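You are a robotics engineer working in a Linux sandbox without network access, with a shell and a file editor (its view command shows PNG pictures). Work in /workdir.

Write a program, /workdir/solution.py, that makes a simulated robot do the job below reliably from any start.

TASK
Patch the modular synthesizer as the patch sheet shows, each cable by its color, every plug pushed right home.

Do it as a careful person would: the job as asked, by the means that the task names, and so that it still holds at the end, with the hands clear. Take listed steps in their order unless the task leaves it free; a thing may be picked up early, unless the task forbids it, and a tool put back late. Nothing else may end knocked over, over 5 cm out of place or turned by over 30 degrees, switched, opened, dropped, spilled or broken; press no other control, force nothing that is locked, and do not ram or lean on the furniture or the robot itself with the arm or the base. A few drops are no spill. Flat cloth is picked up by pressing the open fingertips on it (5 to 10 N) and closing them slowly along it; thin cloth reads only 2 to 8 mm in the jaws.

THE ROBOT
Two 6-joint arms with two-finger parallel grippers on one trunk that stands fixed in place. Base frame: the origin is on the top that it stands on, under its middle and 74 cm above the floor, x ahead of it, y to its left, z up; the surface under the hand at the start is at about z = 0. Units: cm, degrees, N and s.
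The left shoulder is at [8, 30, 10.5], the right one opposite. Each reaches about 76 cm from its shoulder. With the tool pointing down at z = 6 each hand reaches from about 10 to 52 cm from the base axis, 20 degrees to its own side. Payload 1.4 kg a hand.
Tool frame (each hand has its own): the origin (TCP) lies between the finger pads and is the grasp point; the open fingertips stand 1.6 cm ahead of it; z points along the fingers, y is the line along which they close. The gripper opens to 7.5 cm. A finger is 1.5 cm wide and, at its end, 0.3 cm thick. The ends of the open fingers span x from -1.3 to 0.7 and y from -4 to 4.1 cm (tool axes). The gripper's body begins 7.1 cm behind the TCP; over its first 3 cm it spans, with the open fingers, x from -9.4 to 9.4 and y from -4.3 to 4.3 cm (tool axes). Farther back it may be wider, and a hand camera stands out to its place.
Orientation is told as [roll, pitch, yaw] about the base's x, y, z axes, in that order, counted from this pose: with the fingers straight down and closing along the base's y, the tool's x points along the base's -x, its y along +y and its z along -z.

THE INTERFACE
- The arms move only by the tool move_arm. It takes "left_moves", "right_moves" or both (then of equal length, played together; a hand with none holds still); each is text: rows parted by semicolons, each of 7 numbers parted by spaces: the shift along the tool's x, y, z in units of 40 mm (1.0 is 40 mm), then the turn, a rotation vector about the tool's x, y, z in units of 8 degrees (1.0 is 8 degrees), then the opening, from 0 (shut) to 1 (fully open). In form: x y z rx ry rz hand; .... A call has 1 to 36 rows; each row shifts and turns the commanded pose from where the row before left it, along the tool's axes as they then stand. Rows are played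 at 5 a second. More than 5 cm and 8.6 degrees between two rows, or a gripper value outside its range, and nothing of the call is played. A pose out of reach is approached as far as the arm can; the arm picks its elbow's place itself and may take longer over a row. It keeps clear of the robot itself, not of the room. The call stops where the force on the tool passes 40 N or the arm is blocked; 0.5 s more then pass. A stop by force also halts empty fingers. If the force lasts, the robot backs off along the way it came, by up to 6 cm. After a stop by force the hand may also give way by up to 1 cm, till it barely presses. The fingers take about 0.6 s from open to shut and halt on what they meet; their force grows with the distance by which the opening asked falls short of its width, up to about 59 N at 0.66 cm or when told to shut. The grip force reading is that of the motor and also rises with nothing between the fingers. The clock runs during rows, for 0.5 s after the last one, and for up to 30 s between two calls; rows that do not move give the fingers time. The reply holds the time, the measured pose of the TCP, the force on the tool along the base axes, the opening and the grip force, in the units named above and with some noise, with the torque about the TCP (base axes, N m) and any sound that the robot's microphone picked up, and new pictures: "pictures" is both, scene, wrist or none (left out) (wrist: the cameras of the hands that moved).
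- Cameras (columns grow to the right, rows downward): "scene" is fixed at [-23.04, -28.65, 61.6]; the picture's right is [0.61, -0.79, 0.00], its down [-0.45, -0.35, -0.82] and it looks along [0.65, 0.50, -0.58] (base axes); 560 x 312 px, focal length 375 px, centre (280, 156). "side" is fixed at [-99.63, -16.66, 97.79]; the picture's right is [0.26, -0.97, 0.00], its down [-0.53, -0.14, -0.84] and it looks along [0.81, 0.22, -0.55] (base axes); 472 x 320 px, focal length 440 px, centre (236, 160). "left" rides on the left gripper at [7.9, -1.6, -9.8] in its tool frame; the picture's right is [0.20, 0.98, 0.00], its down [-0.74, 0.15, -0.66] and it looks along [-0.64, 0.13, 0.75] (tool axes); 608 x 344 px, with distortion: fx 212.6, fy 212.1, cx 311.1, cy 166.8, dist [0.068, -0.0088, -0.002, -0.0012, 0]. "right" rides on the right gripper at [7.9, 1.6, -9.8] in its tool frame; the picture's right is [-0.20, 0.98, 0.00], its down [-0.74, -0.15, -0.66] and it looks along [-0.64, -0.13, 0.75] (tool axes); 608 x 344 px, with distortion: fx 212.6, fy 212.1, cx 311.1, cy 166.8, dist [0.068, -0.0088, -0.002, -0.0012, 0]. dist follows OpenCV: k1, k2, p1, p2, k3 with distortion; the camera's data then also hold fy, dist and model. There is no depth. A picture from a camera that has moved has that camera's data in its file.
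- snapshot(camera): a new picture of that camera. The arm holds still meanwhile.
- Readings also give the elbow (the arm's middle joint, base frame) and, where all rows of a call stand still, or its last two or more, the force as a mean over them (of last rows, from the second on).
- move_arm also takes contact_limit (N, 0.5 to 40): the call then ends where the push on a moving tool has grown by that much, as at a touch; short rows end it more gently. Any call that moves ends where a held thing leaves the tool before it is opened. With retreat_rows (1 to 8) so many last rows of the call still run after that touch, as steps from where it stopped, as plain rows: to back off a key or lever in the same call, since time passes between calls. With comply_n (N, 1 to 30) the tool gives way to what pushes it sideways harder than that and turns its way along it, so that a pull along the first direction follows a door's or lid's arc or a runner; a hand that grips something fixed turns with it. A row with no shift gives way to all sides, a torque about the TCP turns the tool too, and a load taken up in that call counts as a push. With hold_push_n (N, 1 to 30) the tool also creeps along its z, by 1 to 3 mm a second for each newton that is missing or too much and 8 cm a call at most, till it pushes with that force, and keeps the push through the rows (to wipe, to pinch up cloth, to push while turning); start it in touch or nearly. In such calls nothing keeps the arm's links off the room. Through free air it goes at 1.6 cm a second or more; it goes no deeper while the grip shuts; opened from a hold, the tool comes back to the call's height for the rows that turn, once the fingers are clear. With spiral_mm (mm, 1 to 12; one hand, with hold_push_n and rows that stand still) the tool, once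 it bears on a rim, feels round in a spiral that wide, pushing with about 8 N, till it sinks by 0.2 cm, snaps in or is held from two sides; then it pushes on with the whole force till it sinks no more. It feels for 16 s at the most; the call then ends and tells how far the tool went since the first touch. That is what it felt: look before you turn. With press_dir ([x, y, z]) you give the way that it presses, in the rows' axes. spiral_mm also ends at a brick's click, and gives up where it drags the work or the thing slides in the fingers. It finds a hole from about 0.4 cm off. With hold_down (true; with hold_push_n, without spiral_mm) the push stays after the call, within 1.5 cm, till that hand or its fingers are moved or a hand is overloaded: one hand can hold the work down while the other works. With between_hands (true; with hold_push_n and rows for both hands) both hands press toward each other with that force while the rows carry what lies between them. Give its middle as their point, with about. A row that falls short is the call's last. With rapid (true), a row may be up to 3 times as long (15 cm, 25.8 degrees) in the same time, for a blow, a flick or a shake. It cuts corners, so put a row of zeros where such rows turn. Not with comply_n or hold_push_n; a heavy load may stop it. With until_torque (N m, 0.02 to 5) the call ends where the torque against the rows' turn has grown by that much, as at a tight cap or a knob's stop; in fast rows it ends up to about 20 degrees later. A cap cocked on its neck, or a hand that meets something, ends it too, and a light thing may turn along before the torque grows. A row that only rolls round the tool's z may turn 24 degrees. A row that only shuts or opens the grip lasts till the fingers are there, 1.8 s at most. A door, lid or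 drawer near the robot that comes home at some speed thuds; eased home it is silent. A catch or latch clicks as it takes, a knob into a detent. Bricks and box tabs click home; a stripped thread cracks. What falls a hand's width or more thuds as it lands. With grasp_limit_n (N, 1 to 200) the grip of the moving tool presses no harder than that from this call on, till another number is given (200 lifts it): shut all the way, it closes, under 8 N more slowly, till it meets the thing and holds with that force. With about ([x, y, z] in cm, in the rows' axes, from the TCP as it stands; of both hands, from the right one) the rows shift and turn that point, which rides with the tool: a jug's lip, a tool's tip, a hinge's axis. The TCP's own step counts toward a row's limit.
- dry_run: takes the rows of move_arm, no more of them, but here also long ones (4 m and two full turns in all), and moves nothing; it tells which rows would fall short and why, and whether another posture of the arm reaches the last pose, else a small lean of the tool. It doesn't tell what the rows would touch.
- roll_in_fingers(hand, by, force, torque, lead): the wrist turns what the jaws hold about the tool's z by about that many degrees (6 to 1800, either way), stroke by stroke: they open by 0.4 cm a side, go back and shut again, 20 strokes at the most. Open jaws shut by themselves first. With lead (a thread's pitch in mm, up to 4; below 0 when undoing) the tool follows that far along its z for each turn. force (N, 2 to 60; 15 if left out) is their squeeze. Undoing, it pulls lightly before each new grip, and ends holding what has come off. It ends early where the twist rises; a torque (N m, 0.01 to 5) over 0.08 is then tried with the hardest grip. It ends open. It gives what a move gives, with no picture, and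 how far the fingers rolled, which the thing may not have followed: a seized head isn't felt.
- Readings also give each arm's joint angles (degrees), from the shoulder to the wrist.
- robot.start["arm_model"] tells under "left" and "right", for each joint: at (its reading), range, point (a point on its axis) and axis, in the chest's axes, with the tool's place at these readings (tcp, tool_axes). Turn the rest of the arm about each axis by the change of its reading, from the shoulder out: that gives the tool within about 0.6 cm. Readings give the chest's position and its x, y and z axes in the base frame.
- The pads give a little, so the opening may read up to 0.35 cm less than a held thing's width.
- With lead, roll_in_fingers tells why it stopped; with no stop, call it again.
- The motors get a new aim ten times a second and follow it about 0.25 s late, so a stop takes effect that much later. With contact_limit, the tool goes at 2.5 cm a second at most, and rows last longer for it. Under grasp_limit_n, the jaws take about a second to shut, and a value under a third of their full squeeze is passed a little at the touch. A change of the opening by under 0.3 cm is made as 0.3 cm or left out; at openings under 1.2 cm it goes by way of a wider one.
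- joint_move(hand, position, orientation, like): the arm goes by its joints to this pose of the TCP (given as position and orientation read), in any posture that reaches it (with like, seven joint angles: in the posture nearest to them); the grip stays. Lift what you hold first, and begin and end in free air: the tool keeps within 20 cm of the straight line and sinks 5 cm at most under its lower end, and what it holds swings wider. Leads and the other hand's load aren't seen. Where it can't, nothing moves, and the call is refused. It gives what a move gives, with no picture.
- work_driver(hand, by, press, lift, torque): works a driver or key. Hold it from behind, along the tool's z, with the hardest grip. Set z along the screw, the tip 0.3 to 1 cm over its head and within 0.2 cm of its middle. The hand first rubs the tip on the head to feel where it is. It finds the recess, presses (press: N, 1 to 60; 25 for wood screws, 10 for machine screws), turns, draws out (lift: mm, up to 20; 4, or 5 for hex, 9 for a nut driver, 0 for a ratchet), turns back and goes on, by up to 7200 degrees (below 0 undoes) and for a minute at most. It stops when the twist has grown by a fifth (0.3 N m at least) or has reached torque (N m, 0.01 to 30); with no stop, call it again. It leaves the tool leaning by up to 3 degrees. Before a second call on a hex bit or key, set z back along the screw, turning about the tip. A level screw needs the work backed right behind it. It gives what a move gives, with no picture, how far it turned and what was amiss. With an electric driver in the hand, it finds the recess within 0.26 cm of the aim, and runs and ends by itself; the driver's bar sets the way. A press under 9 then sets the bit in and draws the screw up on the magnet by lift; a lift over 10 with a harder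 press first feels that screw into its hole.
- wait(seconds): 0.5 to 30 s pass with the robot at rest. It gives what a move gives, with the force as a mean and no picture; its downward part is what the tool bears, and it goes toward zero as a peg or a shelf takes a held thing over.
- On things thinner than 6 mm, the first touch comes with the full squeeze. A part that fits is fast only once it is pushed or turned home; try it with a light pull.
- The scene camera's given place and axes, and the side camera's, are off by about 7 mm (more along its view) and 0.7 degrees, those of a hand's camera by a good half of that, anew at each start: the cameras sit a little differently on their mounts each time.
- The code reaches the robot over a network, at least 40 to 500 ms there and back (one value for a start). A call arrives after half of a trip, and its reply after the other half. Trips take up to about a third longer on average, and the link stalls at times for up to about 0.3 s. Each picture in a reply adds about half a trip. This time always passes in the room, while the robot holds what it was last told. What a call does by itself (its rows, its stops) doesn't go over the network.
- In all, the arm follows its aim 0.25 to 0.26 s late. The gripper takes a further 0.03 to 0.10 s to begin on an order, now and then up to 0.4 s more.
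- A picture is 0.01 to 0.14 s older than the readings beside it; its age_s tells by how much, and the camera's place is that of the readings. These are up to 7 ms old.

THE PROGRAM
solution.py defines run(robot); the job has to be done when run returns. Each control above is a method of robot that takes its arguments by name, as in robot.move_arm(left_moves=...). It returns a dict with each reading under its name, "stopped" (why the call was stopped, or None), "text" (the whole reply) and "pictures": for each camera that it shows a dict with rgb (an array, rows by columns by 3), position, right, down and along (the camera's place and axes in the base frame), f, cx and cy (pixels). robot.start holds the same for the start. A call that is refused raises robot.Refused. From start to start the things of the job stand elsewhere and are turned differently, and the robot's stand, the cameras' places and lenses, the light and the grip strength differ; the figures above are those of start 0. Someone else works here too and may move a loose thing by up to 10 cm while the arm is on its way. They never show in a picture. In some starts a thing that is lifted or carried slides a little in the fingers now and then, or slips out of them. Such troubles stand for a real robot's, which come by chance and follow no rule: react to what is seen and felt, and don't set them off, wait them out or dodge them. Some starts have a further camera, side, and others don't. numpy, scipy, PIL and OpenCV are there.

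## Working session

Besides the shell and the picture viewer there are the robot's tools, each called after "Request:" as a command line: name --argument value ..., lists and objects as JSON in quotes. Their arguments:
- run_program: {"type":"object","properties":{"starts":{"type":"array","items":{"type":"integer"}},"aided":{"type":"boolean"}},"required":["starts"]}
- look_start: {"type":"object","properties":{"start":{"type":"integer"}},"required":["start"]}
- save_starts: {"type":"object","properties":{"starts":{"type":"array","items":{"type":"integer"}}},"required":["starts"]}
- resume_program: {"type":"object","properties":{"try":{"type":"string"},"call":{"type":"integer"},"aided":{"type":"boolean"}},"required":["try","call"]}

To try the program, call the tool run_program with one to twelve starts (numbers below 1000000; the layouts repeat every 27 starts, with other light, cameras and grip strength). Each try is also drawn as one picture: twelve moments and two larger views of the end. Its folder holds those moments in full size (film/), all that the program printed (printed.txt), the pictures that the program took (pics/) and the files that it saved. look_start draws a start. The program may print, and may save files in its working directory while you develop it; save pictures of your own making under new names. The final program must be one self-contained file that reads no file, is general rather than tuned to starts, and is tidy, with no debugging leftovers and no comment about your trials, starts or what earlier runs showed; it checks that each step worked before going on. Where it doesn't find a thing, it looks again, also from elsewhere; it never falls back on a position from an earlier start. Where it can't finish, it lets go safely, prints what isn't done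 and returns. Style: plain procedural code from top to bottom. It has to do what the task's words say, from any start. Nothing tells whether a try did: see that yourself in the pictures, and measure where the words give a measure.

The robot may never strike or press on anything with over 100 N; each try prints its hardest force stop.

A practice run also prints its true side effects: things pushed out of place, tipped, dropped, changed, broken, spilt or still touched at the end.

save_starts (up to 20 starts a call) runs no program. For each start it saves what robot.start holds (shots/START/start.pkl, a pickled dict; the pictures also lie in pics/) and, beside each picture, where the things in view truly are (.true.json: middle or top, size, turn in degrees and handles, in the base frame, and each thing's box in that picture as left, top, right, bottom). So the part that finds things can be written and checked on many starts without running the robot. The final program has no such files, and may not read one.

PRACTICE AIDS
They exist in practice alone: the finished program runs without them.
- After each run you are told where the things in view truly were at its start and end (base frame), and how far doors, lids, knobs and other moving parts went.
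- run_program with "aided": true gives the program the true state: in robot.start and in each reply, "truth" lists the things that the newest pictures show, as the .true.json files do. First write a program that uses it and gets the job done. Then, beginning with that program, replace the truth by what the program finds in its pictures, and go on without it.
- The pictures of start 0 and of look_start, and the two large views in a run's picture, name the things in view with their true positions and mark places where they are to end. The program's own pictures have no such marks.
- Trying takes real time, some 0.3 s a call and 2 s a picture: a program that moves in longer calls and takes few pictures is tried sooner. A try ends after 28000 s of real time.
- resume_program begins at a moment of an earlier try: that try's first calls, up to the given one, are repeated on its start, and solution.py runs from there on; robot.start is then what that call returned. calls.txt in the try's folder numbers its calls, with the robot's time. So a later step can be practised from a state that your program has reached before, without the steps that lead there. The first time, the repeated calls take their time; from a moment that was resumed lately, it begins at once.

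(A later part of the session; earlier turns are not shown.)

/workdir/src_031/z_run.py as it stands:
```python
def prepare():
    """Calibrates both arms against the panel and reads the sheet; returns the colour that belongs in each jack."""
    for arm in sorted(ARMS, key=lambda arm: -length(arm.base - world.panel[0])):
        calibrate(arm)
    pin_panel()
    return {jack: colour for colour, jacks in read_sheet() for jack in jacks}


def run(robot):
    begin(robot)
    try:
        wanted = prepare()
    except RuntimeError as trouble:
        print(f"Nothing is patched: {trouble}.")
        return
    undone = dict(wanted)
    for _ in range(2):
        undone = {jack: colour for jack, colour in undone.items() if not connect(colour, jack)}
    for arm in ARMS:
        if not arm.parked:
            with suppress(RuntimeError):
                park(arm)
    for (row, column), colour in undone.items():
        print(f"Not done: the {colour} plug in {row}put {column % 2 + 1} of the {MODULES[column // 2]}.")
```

```bash
cd /workdir; N=30 python3 dev/s.py 037 | cut -c1-200; grep -h PROBE runs/037_start8/notes.txt | cut -c1-150; grep -h unseated runs/037*/notes.txt
```

```text
037_start6 t=3015 calls=1137 ok: y:out0/1 y:in2/1 r:out2/2 r:in4/1 g:out1/4 g:in6/1 b:out4/2 b:in8/1 w:out6/2 w:in9/1
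  [59-76] y:in2 38s Rs110t35w1.09 X  the grip is too near an end of the plug
  [79-173] y:in2 260s Rs80t10w1.09 p11 X  the plug did not find the jack
  [257-291] r:in4 113s Rs90t53w1.09 p-1 X  the grip is too near an end of the plug
  [615-650] g:out1 95s rg rg X  the plug did not snap home
     x17 more
037_start8 t=3561 calls=1341 ok: y:out0/1 y:in2/2 r:out2/1 r:in4/1 g:out1/2 g:in6/1 b:out4/1 b:in8/1 w:out6/2 w:in9/1
  [464-508] g:out1 154s rg rg X  the plug did not snap home
     x29 more
[17 t73] PROBE tip (row 1: the arm can't take that pose from this posture; short by 67.3 cm and 129.0 degrees; no clear posture reaches the
[18 t73] PROBE cam (row 1: the arm can't take that pose from this posture; short by 61.7 cm and 101.0 degrees; no clear posture reaches the
[19 t73] PROBE flare (row 1: joint 4 at its end (1 is at the shoulder); short by 62.9 cm and 136.0 degrees; no clear posture reaches the last
[20 t73] PROBE high (row 1: joint 4 at its end (1 is at the shoulder); short by 53.2 cm and 134.0 degrees; no clear posture reaches the last
[615 t1701] unseated [] -> [[out 1] [out 6] [in 9]]
[1135 t3006] unseated [] -> [[out 6] [in 9]]
[464 t1324] unseated [] -> [[out 1] [in 6] [in 8] [out 6] [in 9]]
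[1339 t3554] unseated [] -> [[in 6] [out 6] [in 9]]
```

```bash
cd /workdir && cp -r src src_037 && wc -l src/* && cat src/z_run.py
```

```text
   69 src/a_head.py
   75 src/b_kin.py
   58 src/c_cam.py
  146 src/d_panel.py
  172 src/e_room.py
   75 src/f_calib.py
  207 src/g_move.py
  129 src/h_look.py
  212 src/i_plug.py
  117 src/j_plan.py
  235 src/k_take.py
  251 src/l_insert.py
   51 src/m_sheet.py
   40 src/x_start.py
   31 src/z_run.py
 1868 total
def patch(wanted, undone):
    """Plugs in what is undone, and strikes off what it has done; then goes over the panel once more."""
    for _ in range(2):
        for jack in list(undone):
            if connect(wanted[jack], jack):
                undone.remove(jack)
        with suppress(RuntimeError):
            for jack in unseated():
                del world.filled[jack]
                undone += [jack] * (jack not in undone)
        if not undone:
            return


def run(robot):
    begin(robot)
    try:
        wanted = prepare()
    except RuntimeError as trouble:
        print(f"Nothing is patched: {trouble}.")
        return
    undone = list(wanted)
    try:
        patch(wanted, undone)
        for arm in ARMS:
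            with suppress(RuntimeError):
                take_turn(arm)
    except InterruptedError as trouble:
        print(f"Stopped with open jaws: {trouble}.")
    for row, column in undone:
        print(f"Not done: the {wanted[row, column]} plug in {row}put {column % 2 + 1} of the {MODULES[column // 2]}.")
```

```bash
cd /workdir && cat src/l_insert.py
```

```text
# ---------------------------------------------------------------- inserting plugs

HOVER = 0.8  # the tip's height over the panel from which it is set down
STROKES = (0.35, -0.55, 0.7, -0.85, 1.0, -1.1, 0.6)  # the joints' play and give take up about half a centimetre of each


def tip_of(arm):
    plug = held_plug(arm)
    return plug[:3] + TIP * plug[3:]


def showing_postures(arm, jack):
    """Postures for an arm that holds its plug in front of a jack, and for the other, which sees it close by and half from the side."""
    helper = other(arm)
    along, back, height, swerve, tilt, roll = grid(range(-21, 22, 7), (17, 23), (8, 12), (-30, 0, 30), (30, 50, 70), range(-60, 61, 30))
    spots = on_plane(world.panel, np.column_stack([JACK_UV[jack][0] + along, -back])) + UP * height[:, None]
    R = pointing(azimuth_of(spots - arm.base) + swerve, tilt, roll)
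    q = joints_of(arm, spots - R @ arm.held[:3], R)
    cost = 0.15 * np.abs(along) + among_cords(arm, q) + 0.1 * effort(q, arm.q) + 0.02 * np.abs(roll) + world.dice.uniform(0, 1, len(q))
    own, sign, spin = grid(free_postures(arm, q, standing_rods()), (1, -1), np.arange(0, 360, 30))
    own, face = own.astype(int), np.cross(arm.held[3:], [0, 1, 0])
    outward = np.einsum("nab,nb->na", R[own], 0.64 * face + 0.77 * sign[:, None] * [0, 1, 0])
    elevation = 90 - angle_between(outward, UP)
    looks = sighting(helper, spots[own], 19, azimuth_of(-outward), elevation, spin)[0]
    cost = cost[own] + among_cords(helper, looks) + 0.1 * effort(looks, helper.q) + 0.2 * np.maximum(25 - elevation, 0)
    fit = np.flatnonzero(joint_room(looks) > 8)
    for index in fit[np.argsort(cost[fit])[:600]]:
        if clearance(helper, looks[index], helper.width, standing_rods() + arm_rods(arm, q[own[index]])) > 0.5:
            return q[own[index]], looks[index]
    raise RuntimeError("the plug can't be shown to the other hand")


def size_up(arm, jack):
    """Measures how the plug sits in the fingers, which the hand's own camera can't tell, with the other's."""
    helper = other(arm)
    for _ in range(3):
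        posture, look = showing_postures(arm, jack)
        travel(arm, [posture])
        if arm.width < 0.85:
            raise RuntimeError("the plug has slipped")
        helper.parked = False
        travel(helper, [look], picture=True)
        view, (p, R), plug = hand_view(helper), true_pose(arm), held_plug(arm)
        park(helper)
        near = finger_shapes(arm.width, np.sign((view["p"] - p) @ R[:, 1]))
        view["free"] = view["free"] * uncovered(view, [p + shape @ R.T for shape in near])
        face = np.cross(plug[3:], R[:, 1])
        plug, score = adjusted(view, arm.colour, plug, [shifting(0.4 * plug[3:]), shifting(0.4 * face), tilting(0.2 * face)])
        if score > 0.25:
            hold(arm, plug)
            return
    raise RuntimeError("the plug is not to be seen in the fingers")


def set_down(arm, target, azimuth, rub):
    """Sets the tip down on the panel and maybe rubs it sideways, so that it drops into a hole nearby; tells where it ends."""
    hover = HOVER if rub else 2 * HOVER
    follow(arm, line_to(arm, *upright_pose(arm.held, target + UP * hover, azimuth)), speed=0.3, picture=True)
    see(arm)
    for _ in range(3):
        tip = tip_of(arm)
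        fall = joint_ways(arm, tip)[1]
        miss = target + fall * hover / fall[2] - tip
        if length(miss - fall * miss[2] / fall[2]) > (0.08 if rub else 0.4) or abs(miss[2]) > 0.4:
            nudge(arm, tip, miss)
    sink = tip_of(arm)[2] - target[2] + (0.35 if rub else 0.7)
    steps = [(sink * share, 0, 0.7) for share in np.linspace(0.3, 1, 4 if rub else 7)] + [(sink, 0, 2.5 if rub else 1.5)] * 2
    if rub:
        steps += [(sink, stroke, 2.5) for stroke in STROKES for _ in range(3)] + [(sink, 0, push) for push in (2.5, 5, 6, 6, 6)]
    if not press(arm, tip_of(arm), steps) or arm.width < 0.85:
        raise RuntimeError("the plug has slipped")
    relax(arm, picture=True)
    see(arm)
    return tip_of(arm)


def find_jack(arm, jack, azimuth):
    """Feels for a jack with the tip, along the line of sight, where pictures tell least; tells whether the tip sank in."""
    place = jack_place(jack)
    levels = [set_down(arm, place + heading(azimuth + 90), azimuth, rub=False)[2] - PANEL_HEIGHT]
    for offset in (0, 0.2, -0.2, 0.4, -0.4):
        level = np.median(levels)
        if abs(levels[-1]) > 0.8:
            break
        miss = set_down(arm, place + (offset - 0.1) * heading(azimuth) + level * UP, azimuth, rub=True) - place
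        if miss[2] < level - 0.2 and abs(miss @ heading(azimuth + 90)) < 0.35:
            hold(arm, np.r_[place + UP * (TIP + miss[2] - level), -UP])
            return True
        levels.append(miss[2])
    return False


def insert(arm, jack):
    """Brings the tip of the held plug into a jack; returns the hand's azimuth."""
    for _ in range(3):
        size_up(arm, jack)
        azimuths = insertions(arm, arm.held, jack)[0]
        if slant_of(arm.held) > 68 or not len(azimuths):
            take_anew(arm)
            continue
        track_panel()
        azimuth = azimuths[travel(arm, joints_of(arm, *upright_pose(arm.held, jack_place(jack) + UP * 4.5, azimuths)), picture=True)]
        check_held(arm)
        if find_jack(arm, jack, azimuth):
            world.filled[jack] = arm.colour
            return azimuth
        withdraw(arm, 4)
    raise RuntimeError("the plug did not find the jack")


def stand_up(arm, jack, azimuth):
    """Works the pin into the mouth of the jack, then turns the hand up over the lightly held plug, where the arm can push harder."""
    grip(arm, 0, squeeze=LIGHT_SQUEEZE)
    p, R = true_pose(arm)
    sways = 0.2 * np.sin(np.radians(np.arange(0, 721, 45)))
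    most = min(0.9 * strength(arm, true_joints(arm), p), 12)
    bear(arm, p + sways[:, None] * heading(azimuth), R, np.linspace(6, most, len(sways)))
    relax(arm)
    (p, R), pivot = true_pose(arm), pivot_of(arm.held)
    turns = np.linspace(0, angle_between(R[:, 2], -UP) - pushing_slant(arm, jack, np.array([azimuth]))[0][0], 10)
    axes = np.array([turn(heading(azimuth + 90) * angle) @ R for angle in turns])
    bear(arm, p + R @ pivot - axes @ pivot, axes, 4)
    relax(arm)
    p, R = true_pose(arm)
    hold(arm, np.r_[p + R @ pivot - lead_of(arm.held) * UP, -UP])


def push_in(arm, jack):
    """Pushes ever harder, rocking the hand about the pin, until the plug snaps home or the arm can do no more; lets it go."""
    most, place = min(strength(arm, true_joints(arm), jack_place(jack)), FIRM), jack_place(jack)
    grip(arm, 0, squeeze=30)
    for share, rock in ((0.45, 5), (0.7, 3.5), (1, 0)):
        if world.snapped or arm.width < 0.85:
            break
        if rock:
            p, R = true_pose(arm)
            turns = np.array([turn(R[:, 1] * rock * wave) for wave in np.sin(np.radians(np.arange(0, 361, 22.5)))])
            bear(arm, place + turns @ (p - place), turns @ R, share * most)
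        else:
            press(arm, place, [(0.1, 0.1 * (-1) ** (row // 2), most) for row in range(7)])
    relax(arm)
    if not world.snapped and arm.held is not None:
        miss = tip_of(arm) - place
        if length(miss[:2]) > 1.2 or not 0.4 < -miss[2] < 1.5:
            del world.filled[jack]
            raise RuntimeError("the plug is not in the jack")
    grip(arm, 2.6)
    arm.held = None


def pushing_pose(arm, jack, azimuth):
    slant = pushing_slant(arm, jack, np.array([azimuth]))[0][0]
    return upright_pose(held_at(slant), jack_place(jack) - UP * 0.6, azimuth)


def reach_for_standing(jack):
    """Brings open fingers over the plug that stands in a jack; returns the arm and the hand's azimuth."""
    options = [(cost + world.dice.uniform(0, 1.5), arm.side, azimuth) for arm in ARMS for slant in (24, 36)
               for azimuth, cost in zip(*insertions(arm, held_at(slant), jack))]
    if not options:
        raise RuntimeError("the jack is out of reach")
    _, side, azimuth = min(options)
    arm = LEFT if side == LEFT.side else RIGHT
    take_turn(arm)
    arm.gap = 2.6
    p, R = pushing_pose(arm, jack, azimuth)
    travel(arm, [joints_of(arm, p + 5 * way_out(R), R)], picture=True)
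    see(arm)
    return arm, azimuth


def regrip(arm, jack, azimuth):
    """Takes a plug that stands in its jack from more above, where the arm can push harder."""
    get_in_step(arm)
    follow(arm, line_to(arm, *pushing_pose(arm, jack, azimuth)), speed=0.4, picture=True)
    see(arm)
    reach(arm, *pushing_pose(arm, jack, azimuth))
    grip(arm, 0)
    if 0.85 < arm.width < 1.5:
        return
    if jack in world.doubtful:
        world.last_seen[world.filled.pop(jack)] = jack_place(jack)
    world.doubtful ^= {jack}
    raise RuntimeError("the fingers found no plug in the jack")


def plug_in(colour, jack, whim):
    """Puts a plug of a colour into a jack, unless one stands there, and pushes it until it snaps home."""
    world.snapped = False
    track_panel()
    arm = None if jack in world.filled else fetch(colour, jack, whim)
    if arm:
        azimuth = insert(arm, jack)
        stand_up(arm, jack, azimuth)
        push_in(arm, jack)
    else:
        arm, azimuth = reach_for_standing(jack)
    for _ in range(2):
        if not world.snapped:
            regrip(arm, jack, azimuth)
            push_in(arm, jack)
    world.last_seen[colour] = on_plane(world.panel, (JACK_UV[jack][0], -15)) * [1, 1, 0]
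    withdraw(arm, 5)
    if not world.snapped:
        raise RuntimeError("the plug did not snap home")


def back_off(arm, jack):
    """After a mishap, the hand lays down what it holds, or else lets it go, and rises."""
    if arm.held is not None and arm.width > 0.5 and jack not in world.filled:
        with suppress(RuntimeError):
            withdraw(arm, 4)
            take_turn(arm)
            lay_down(arm, {arm.name: insertion_costs(arm, jack) for arm in ARMS})
            return
    if arm.held is not None:
        world.last_seen[arm.colour], arm.held = true_pose(arm)[0] * [1, 1, 0], None
    get_in_step(arm)
    relax(arm)
    grip(arm, max(arm.gap, 2.6))
    if among_cords(arm, true_joints(arm)) > 0:
        with suppress(RuntimeError):
            withdraw(arm, 5)


def connect(colour, jack):
    """Tries several times to get a plug home in a jack; tells whether it did."""
    for attempt in range(6):
        try:
            plug_in(colour, jack, whim=0.6 * attempt)
            return True
        except RuntimeError:
            for arm in (arm for arm in ARMS if not arm.parked):
                back_off(arm, jack)
        if world.snapped:
            return True
    return False


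def unseated():
    """Those of the filled jacks in which no look from any side shows a plug of their colour."""
    jacks, views = list(world.filled), []
    for _ in range(4):
        if jacks:
            spot = np.mean([jack_place(jack) for jack in jacks], 0)
            views.append(look_at(handiest(spot), spot, (26, 32), (25, 40), views, [azimuth_of(world.panel[1][:, 1])]))
            jacks = [jack for jack in jacks
                     if likeness(views[-1], world.filled[jack], np.r_[jack_place(jack) + UP * (TIP - PIN), -UP][None]) < 0.25]
    return jacks
```

```bash
cd /workdir && cat src/a_head.py src/b_kin.py src/c_cam.py src/d_panel.py
```

```text
"""Patches the modular synthesizer as its patch sheet shows. Units: cm, degrees, N."""
import math
from contextlib import suppress
from functools import lru_cache
from itertools import product
from types import SimpleNamespace

import cv2
import numpy as np
from scipy.optimize import least_squares
from scipy.sparse.csgraph import dijkstra
from scipy.spatial.transform import Rotation

# What is known of the room, and of each arm, as the job goes on.
world = SimpleNamespace()
LEFT, RIGHT = ARMS = SimpleNamespace(name="left", side=1), SimpleNamespace(name="right", side=-1)

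# ---------------------------------------------------------------- geometry

UP = np.array([0.0, 0.0, 1.0])
TOOL_DOWN = np.diag([-1.0, 1.0, -1.0])


def unit(v):
    v = np.asarray(v, float)
    return v / np.maximum(np.linalg.norm(v, axis=-1, keepdims=True), 1e-12)


def turn(vector):
    """Rotation matrix of a rotation vector in degrees."""
    return cv2.Rodrigues(np.radians(np.asarray(vector, float)))[0]


def turn_of(matrix):
    return Rotation.from_matrix(matrix).as_rotvec(degrees=True)


def about_axis(axis, degrees):
    """Rotation matrices about x, y or z (0, 1, 2) for any array of angles."""
    cos, sin = np.cos(np.radians(degrees)), np.sin(np.radians(degrees))
    a, b = (axis + 1) % 3, (axis + 2) % 3
    matrix = np.zeros(np.shape(degrees) + (3, 3))
    matrix[..., axis, axis] = 1
    matrix[..., a, a] = matrix[..., b, b] = cos
    matrix[..., b, a], matrix[..., a, b] = sin, -sin
    return matrix


def heading(azimuth):
    return about_axis(2, azimuth)[..., 0]


def azimuth_of(v):
    return np.degrees(np.arctan2(v[..., 1], v[..., 0]))


def angle_between(a, b):
    return np.degrees(np.arccos(np.clip((unit(a) * unit(b)).sum(-1), -1, 1)))


def length(v):
    return np.linalg.norm(v, axis=-1)


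def grid(*choices):
    """Every combination of the choices, as one array for each."""
    return [a.ravel() for a in np.meshgrid(*(np.asarray(c, float) for c in choices), indexing="ij")]


# ---------------------------------------------------------------- kinematics
# Joints: base yaw, shoulder, elbow, wrist pitch, wrist side (0 is straight), roll.

JOINT_AXIS = (2, 1, 1, 1, 0, 2)
LINKS = np.array([[2, 0, 0], [0, 0, 26.4], [-6, 0, 24.5], [0, 0, 7.4], [0, 0, 0], [4.4, 0, 16.63]])
LINK_WEIGHT = np.array([0, 12, 9, 4.5, 4, 7.5])  # N
LINK_MIDDLE = np.array([[0, 0, 0], [0, 0, -13], [0, 0, -12], [-3, 0, -1], [0, 0, 3], [-3.5, 0, -9]])
JOINT_LOW = np.array([-148, -55, 16, -88, -80, -118.0])
JOINT_HIGH = np.array([148, 110, 160, 88, 80, 118.0])
STIFFNESS = np.radians([80, 80, 80, 10, 10, 10])  # N m per degree


def chain(arm, q):
    """The end and the axes of each link, for one set of joint angles or many."""
    place, axes, places, frames = arm.base, arm.axes, [], []
    for j in range(6):
        axes = axes @ about_axis(JOINT_AXIS[j], q[..., j])
        place = place + axes @ LINKS[j]
        places.append(place)
        frames.append(axes)
    return np.stack(places, -2), np.stack(frames, -3)


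def tool_pose(arm, q):
    places, frames = chain(arm, q)
    return places[..., 5, :], frames[..., 5, :, :]


def joints_of(arm, p, R):
    """Joint angles for one tool pose or many; out of reach, the elbow comes out below its range."""
    wrist = (p - R @ LINKS[5] - arm.base) @ arm.axes
    yaw = np.arctan2(wrist[..., 1], wrist[..., 0])
    local = about_axis(2, -np.degrees(yaw)) @ arm.axes.T @ R
    side = np.arcsin(np.clip(-local[..., 1, 2], -1, 1))
    pitch = np.arctan2(local[..., 0, 2], local[..., 2, 2]) % (2 * np.pi)
    roll = np.arctan2(local[..., 1, 0], local[..., 1, 1])
    out = length(wrist[..., :2]) - LINKS[0, 0] - LINKS[3, 2] * np.sin(pitch)
    up = wrist[..., 2] - LINKS[3, 2] * np.cos(pitch)
    upper, fore = length(LINKS[1]), length(LINKS[2])
    bend = np.arccos(np.clip((out ** 2 + up ** 2 - upper ** 2 - fore ** 2) / (2 * upper * fore), -1, 1))
    shoulder = np.arctan2(out, up) - np.arctan2(fore * np.sin(bend), upper + fore * np.cos(bend))
    elbow = bend + math.atan2(-LINKS[2, 0], LINKS[2, 2])
    return np.degrees(np.stack([yaw, shoulder, elbow, pitch - shoulder - elbow, side, roll], -1))


def joint_room(q):
    return np.minimum(q - JOINT_LOW, JOINT_HIGH - q).min(-1)


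def joint_lines(arm, q):
    """A point on each joint's axis, the axis, and the links' ends and frames."""
    places, frames = chain(arm, q)
    points = places - np.einsum("...jab,jb->...ja", frames, LINKS)
    axes = np.stack([frames[..., j, :, JOINT_AXIS[j]] for j in range(6)], -2)
    return points, axes, places, frames


def joint_torques(arm, q, point, force):
    """The joints' torques (N m) that exert a force at a point of the hand."""
    points, axes, _, _ = joint_lines(arm, q)
    return (np.cross(point[..., None, :] - points, force) * axes).sum(-1) / 100


def gravity_torques(arm, q):
    points, axes, places, frames = joint_lines(arm, q)
    middles = places + np.einsum("jab,jb->ja", frames, LINK_MIDDLE)
    levers = np.array([LINK_WEIGHT[j:] @ (middles[j:] - points[j]) for j in range(6)])
    return (np.cross(levers, -UP) * axes).sum(-1) / 100


def pointing(azimuth, tilt, roll=0.0):
    """Tool axes with the fingers tilted from straight down towards an azimuth; roll 0 has the camera underneath."""
    return about_axis(2, azimuth) @ about_axis(1, -np.asarray(tilt)) @ TOOL_DOWN @ about_axis(2, roll)


# ---------------------------------------------------------------- cameras

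def view_of(name, picture):
    lens = (picture["f"], picture.get("fy", picture["f"]), picture["cx"], picture["cy"],
            tuple(np.asarray(picture.get("dist", np.zeros(5)), float)))
    axes = np.column_stack([picture["right"], picture["down"], picture["along"]])
    rgb = np.ascontiguousarray(picture["rgb"], np.uint8)
    return {"name": name, "rgb": rgb, "grey": rgb.astype(np.float32).mean(2), "lens": lens,
            "p": np.array(picture["position"], float), "R": Rotation.from_matrix(axes).as_matrix(),
            "free": np.ones(rgb.shape[:2], np.uint8)}


def project(view, points):
    """Pixels of points; those behind or far beside the camera get -1000."""
    fx, fy, cx, cy, (k1, k2, p1, p2, k3) = view["lens"]
    local = (np.asarray(points, float) - view["p"]) @ view["R"]
    depth = np.maximum(local[..., 2], 1e-3)
    x, y = local[..., 0] / depth, local[..., 1] / depth
    r2 = x * x + y * y
    radial = 1 + r2 * (k1 + r2 * (k2 + r2 * k3))
    pixels = np.stack([cx + fx * (x * radial + 2 * p1 * x * y + p2 * (r2 + 2 * x * x)),
                       cy + fy * (y * radial + p1 * (r2 + 2 * y * y) + 2 * p2 * x * y)], -1)
    pixels[r2 > 4.5] = -1000
    return pixels


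def undistort(lens, pixels):
    fx, fy, cx, cy, dist = lens
    matrix = np.array([[fx, 0, cx], [0, fy, cy], [0, 0, 1.0]])
    flat = cv2.undistortPoints(np.asarray(pixels, float).reshape(-1, 1, 2), matrix, np.array(dist))
    return np.column_stack([flat[:, 0], np.ones(len(flat))]).reshape(*np.shape(pixels)[:-1], 3)


def rays(view, pixels):
    return unit(undistort(view["lens"], pixels) @ view["R"].T)


@lru_cache(maxsize=8)
def ray_table(lens, shape, fine):
    rows, columns = (np.mgrid[:shape[0] * fine, :shape[1] * fine] + 0.5) / fine - 0.5
    return undistort(lens, np.stack([columns, rows], -1)).astype(np.float32)


def sample(image, pixels, border=0):
    pixels = np.asarray(pixels, np.float32)
    values = cv2.remap(image, pixels.reshape(-1, pixels.shape[-2], 2), None, cv2.INTER_LINEAR, borderValue=border)
    return values.reshape(pixels.shape[:-1] + image.shape[2:])


def blur(image, sigma):
    return cv2.GaussianBlur(image, (0, 0), sigma)


def moved(view, change):
    """The view shifted by change[:3] and turned by change[3:]."""
    return dict(view, p=view["p"] + change[:3], R=turn(change[3:]) @ view["R"])


# ---------------------------------------------------------------- the panel
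# Panel axes: u along the row of modules, v towards the knobs, from the middle of the face.

MODULES = ("SEQUENCER", "OSCILLATOR", "FILTER", "ENVELOPE", "AMPLIFIER")
MODULE_WIDTH = 7.62
PANEL_HEIGHT = 5.0
ROW_V = {"out": -4.2, "in": -0.3}
JACK_UV = {(row, column): np.array([(column // 2 - 2) * MODULE_WIDTH + (1.8 if column % 2 else -1.8), v])
           for row, v in ROW_V.items() for column in range(10)}
ART_SPAN = np.array([22.0, 8.0])
ART_STEP = 0.04


@lru_cache(maxsize=1)
def panel_art():
    """The panel's face as a grey picture, u to the right and v downwards."""
    u, v = np.meshgrid(*(np.arange(-s, s + 1e-6, ART_STEP) for s in ART_SPAN))
    across = np.abs((u + 2.5 * MODULE_WIDTH) % MODULE_WIDTH - MODULE_WIDTH / 2)
    beside = np.abs(across - 1.8)
    art = np.full(u.shape, 165, np.float32)
    art[(across < 3.42) & (v > -5.7) & (v < -2.22)] = 45
    art[(beside < 1.15) & (np.abs(v + 3.0) < 0.3)] = 90
    art[(beside < 1.15) & (np.abs(v - 0.87) < 0.28)] = 125
    art[(across < 2.7) & (np.abs(v - 2.45) < 0.35)] = 115
    for row in ROW_V.values():
        art[np.hypot(beside, v - row) < 0.57] = 115
        art[np.hypot(beside, v - row) < 0.2] = 8
    art[np.hypot(across - 3.41, np.abs(v) - 6.07) < 0.22] = 100
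    art[np.hypot(beside, v - 5.0) < 0.85] = 20
    art[across > 3.78] = 70
    art[np.abs(u) > 2.5 * MODULE_WIDTH] = 50
    art[v < -6.43] = 25
    art[v > 6.43] = 90
    return blur(art, 0.8)


def on_plane(plane, uv):
    """Base-frame points of (u, v) on a plane, given as its origin and axes."""
    return plane[0] + np.asarray(uv) @ plane[1][:, :2].T


def level_plane(x, y, yaw):
    return np.array([x, y, PANEL_HEIGHT]), turn([0, 0, yaw])


def contrast(image, valid, sigma):
    """Brighter or darker than the surroundings, from -1 to 1; 0 where nothing is seen."""
    level = np.log(image + 12) * valid
    return np.tanh((level - blur(level, sigma) / (blur(valid, sigma) + 1e-3)) / 0.3) * valid


def flattened(view, plane, span, step):
    """The contrast picture of a plane as the view shows it."""
    u, v = np.meshgrid(*(np.arange(-s, s + 1e-6, step) for s in span))
    pixels = project(view, on_plane(plane, np.stack([u, v], -1)))
    scale = step * view["lens"][0] / np.linalg.norm(plane[0] - view["p"])
    valid = (sample(view["free"].astype(np.float32), pixels) > 0.99).astype(np.float32)
    return contrast(sample(blur(view["grey"], max(0.3, 0.35 * scale)), pixels), valid, 1.5 / step)


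@lru_cache(maxsize=4)
def panel_pattern(step):
    u, v = np.meshgrid(*(np.arange(-s, s + 1e-6, step) for s in ART_SPAN))
    art = sample(blur(panel_art(), 0.45 * step / ART_STEP), (np.stack([u, v], -1) + ART_SPAN) / ART_STEP)
    return contrast(art, np.ones_like(art), 1.5 / step) * (v < 4.0)


def best_shift(view, plane, reach, step=0.25):
    """How well, and at what shift within reach, the panel's pattern matches on a plane."""
    pattern = panel_pattern(step)
    scores = cv2.matchTemplate(flattened(view, plane, ART_SPAN + reach, step), pattern, cv2.TM_CCORR)
    _, best, _, where = cv2.minMaxLoc(scores)
    return best / float((pattern * pattern).sum()), np.array(where) * step - reach


def rendered_panel(view, plane):
    shape = view["grey"].shape
    local = ray_table(view["lens"], shape, 2) @ (view["R"].T @ plane[1]).astype(np.float32)
    eye = ((view["p"] - plane[0]) @ plane[1]).astype(np.float32)
    uv = eye[:2] + local[..., :2] * (eye[2] / np.maximum(-local[..., 2:], 1e-3))
    art = sample(panel_art(), np.clip((uv + ART_SPAN) / ART_STEP, -5, 5000), 60)
    return blur(cv2.resize(art, shape[::-1], interpolation=cv2.INTER_AREA), 0.7)


def peak(scores):
    """Height and sub-pixel place of the best score, or None if it lies on the border."""
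    _, best, _, (x, y) = cv2.minMaxLoc(scores)
    if not (0 < x < scores.shape[1] - 1 and 0 < y < scores.shape[0] - 1):
        return None
    offsets = [(a - c) / (2 * min(a - 2 * best + c, -1e-6))
               for a, c in (scores[y, [x - 1, x + 1]], scores[[y - 1, y + 1], x])]
    return best, np.array([x, y]) + offsets


def panel_marks(view, plane, reach, size):
    """Pairs of points on the plane and the pixels where the view shows them."""
    borders = [((k - 2.5) * MODULE_WIDTH, v) for k in range(6) for v in (-5.9, -2.2)]
    marks = np.array([*JACK_UV.values(), *borders])
    expected = rendered_panel(view, plane)
    corners = project(view, on_plane(plane, marks[:, None] + size * np.array([[1, 0], [0, 1], [-1, 0], [0, -1]])))
    points = on_plane(plane, marks)
    height, width = expected.shape
    found = []
    for point, pixel, box in zip(points, project(view, points), corners):
        x, y = np.round(pixel).astype(int)
        w, h = np.clip(np.ptp(box, axis=0) / 2, 4, 30).astype(int)
        left, right, top, bottom = max(x - w, reach), min(x + w + 1, width - reach), max(y - h, reach), min(y + h + 1, height - reach)
        if right - left < 1.6 * w or bottom - top < 1.6 * h or view["free"][top:bottom, left:right].mean() < 0.9:
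            continue
        window = view["grey"][top - reach:bottom + reach, left - reach:right + reach]
        match = peak(cv2.matchTemplate(window, expected[top:bottom, left:right], cv2.TM_CCOEFF_NORMED))
        if match and match[0] > 0.7:
            found.append((point, pixel + match[1] - reach))
    return np.array([f[0] for f in found]), np.array([f[1] for f in found])


def fit_view(view, points, pixels, doubt, slack):
    """Moves the camera, within about doubt (cm, degrees), so that points fall on pixels."""
    weights = np.repeat(1 / np.array(doubt), 3)

    def misfit(change):
        errors = project(moved(view, change), points) - pixels
        size = np.linalg.norm(errors, axis=1, keepdims=True) / slack + 1e-9
        return np.r_[(errors / slack * np.sqrt(np.log1p(size ** 2)) / size).ravel() * 2, change * weights]

    result = moved(view, least_squares(misfit, np.zeros(6), method="lm", max_nfev=200).x)
    return result, np.linalg.norm(project(result, points) - pixels, axis=1)


def register(view, plane, doubt):
    """The view with its camera's place corrected against the panel, or None."""
    fitted = view
    if doubt[1] > 2:
        trials = [moved(view, np.r_[0, 0, 0, a, b, c]) for a in (-5, 0, 5) for b in (-5, 0, 5) for c in (-4, 0, 4)]
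        matches = [best_shift(trial, plane, 5.0) for trial in trials]
        index = max(range(len(trials)), key=lambda i: matches[i][0])
        fitted = moved(trials[index], np.r_[-plane[1][:, :2] @ matches[index][1], 0, 0, 0])
    for reach, size, slack in ((12, 1.8, 3.0), (6, 1.2, 1.2), (3, 0.85, 0.5), (2, 0.85, 0.4)):
        points, pixels = panel_marks(fitted, plane, reach, size)
        if len(points) >= 4:
            fitted, errors = fit_view(fitted, points, pixels, doubt, slack)
    if len(points) < 7 or (errors < 0.7).sum() < max(7, 0.6 * len(points)):
        return None
    return dict(fitted, marks=(((points - plane[0]) @ plane[1])[errors < 0.7, :2], pixels[errors < 0.7]))
```

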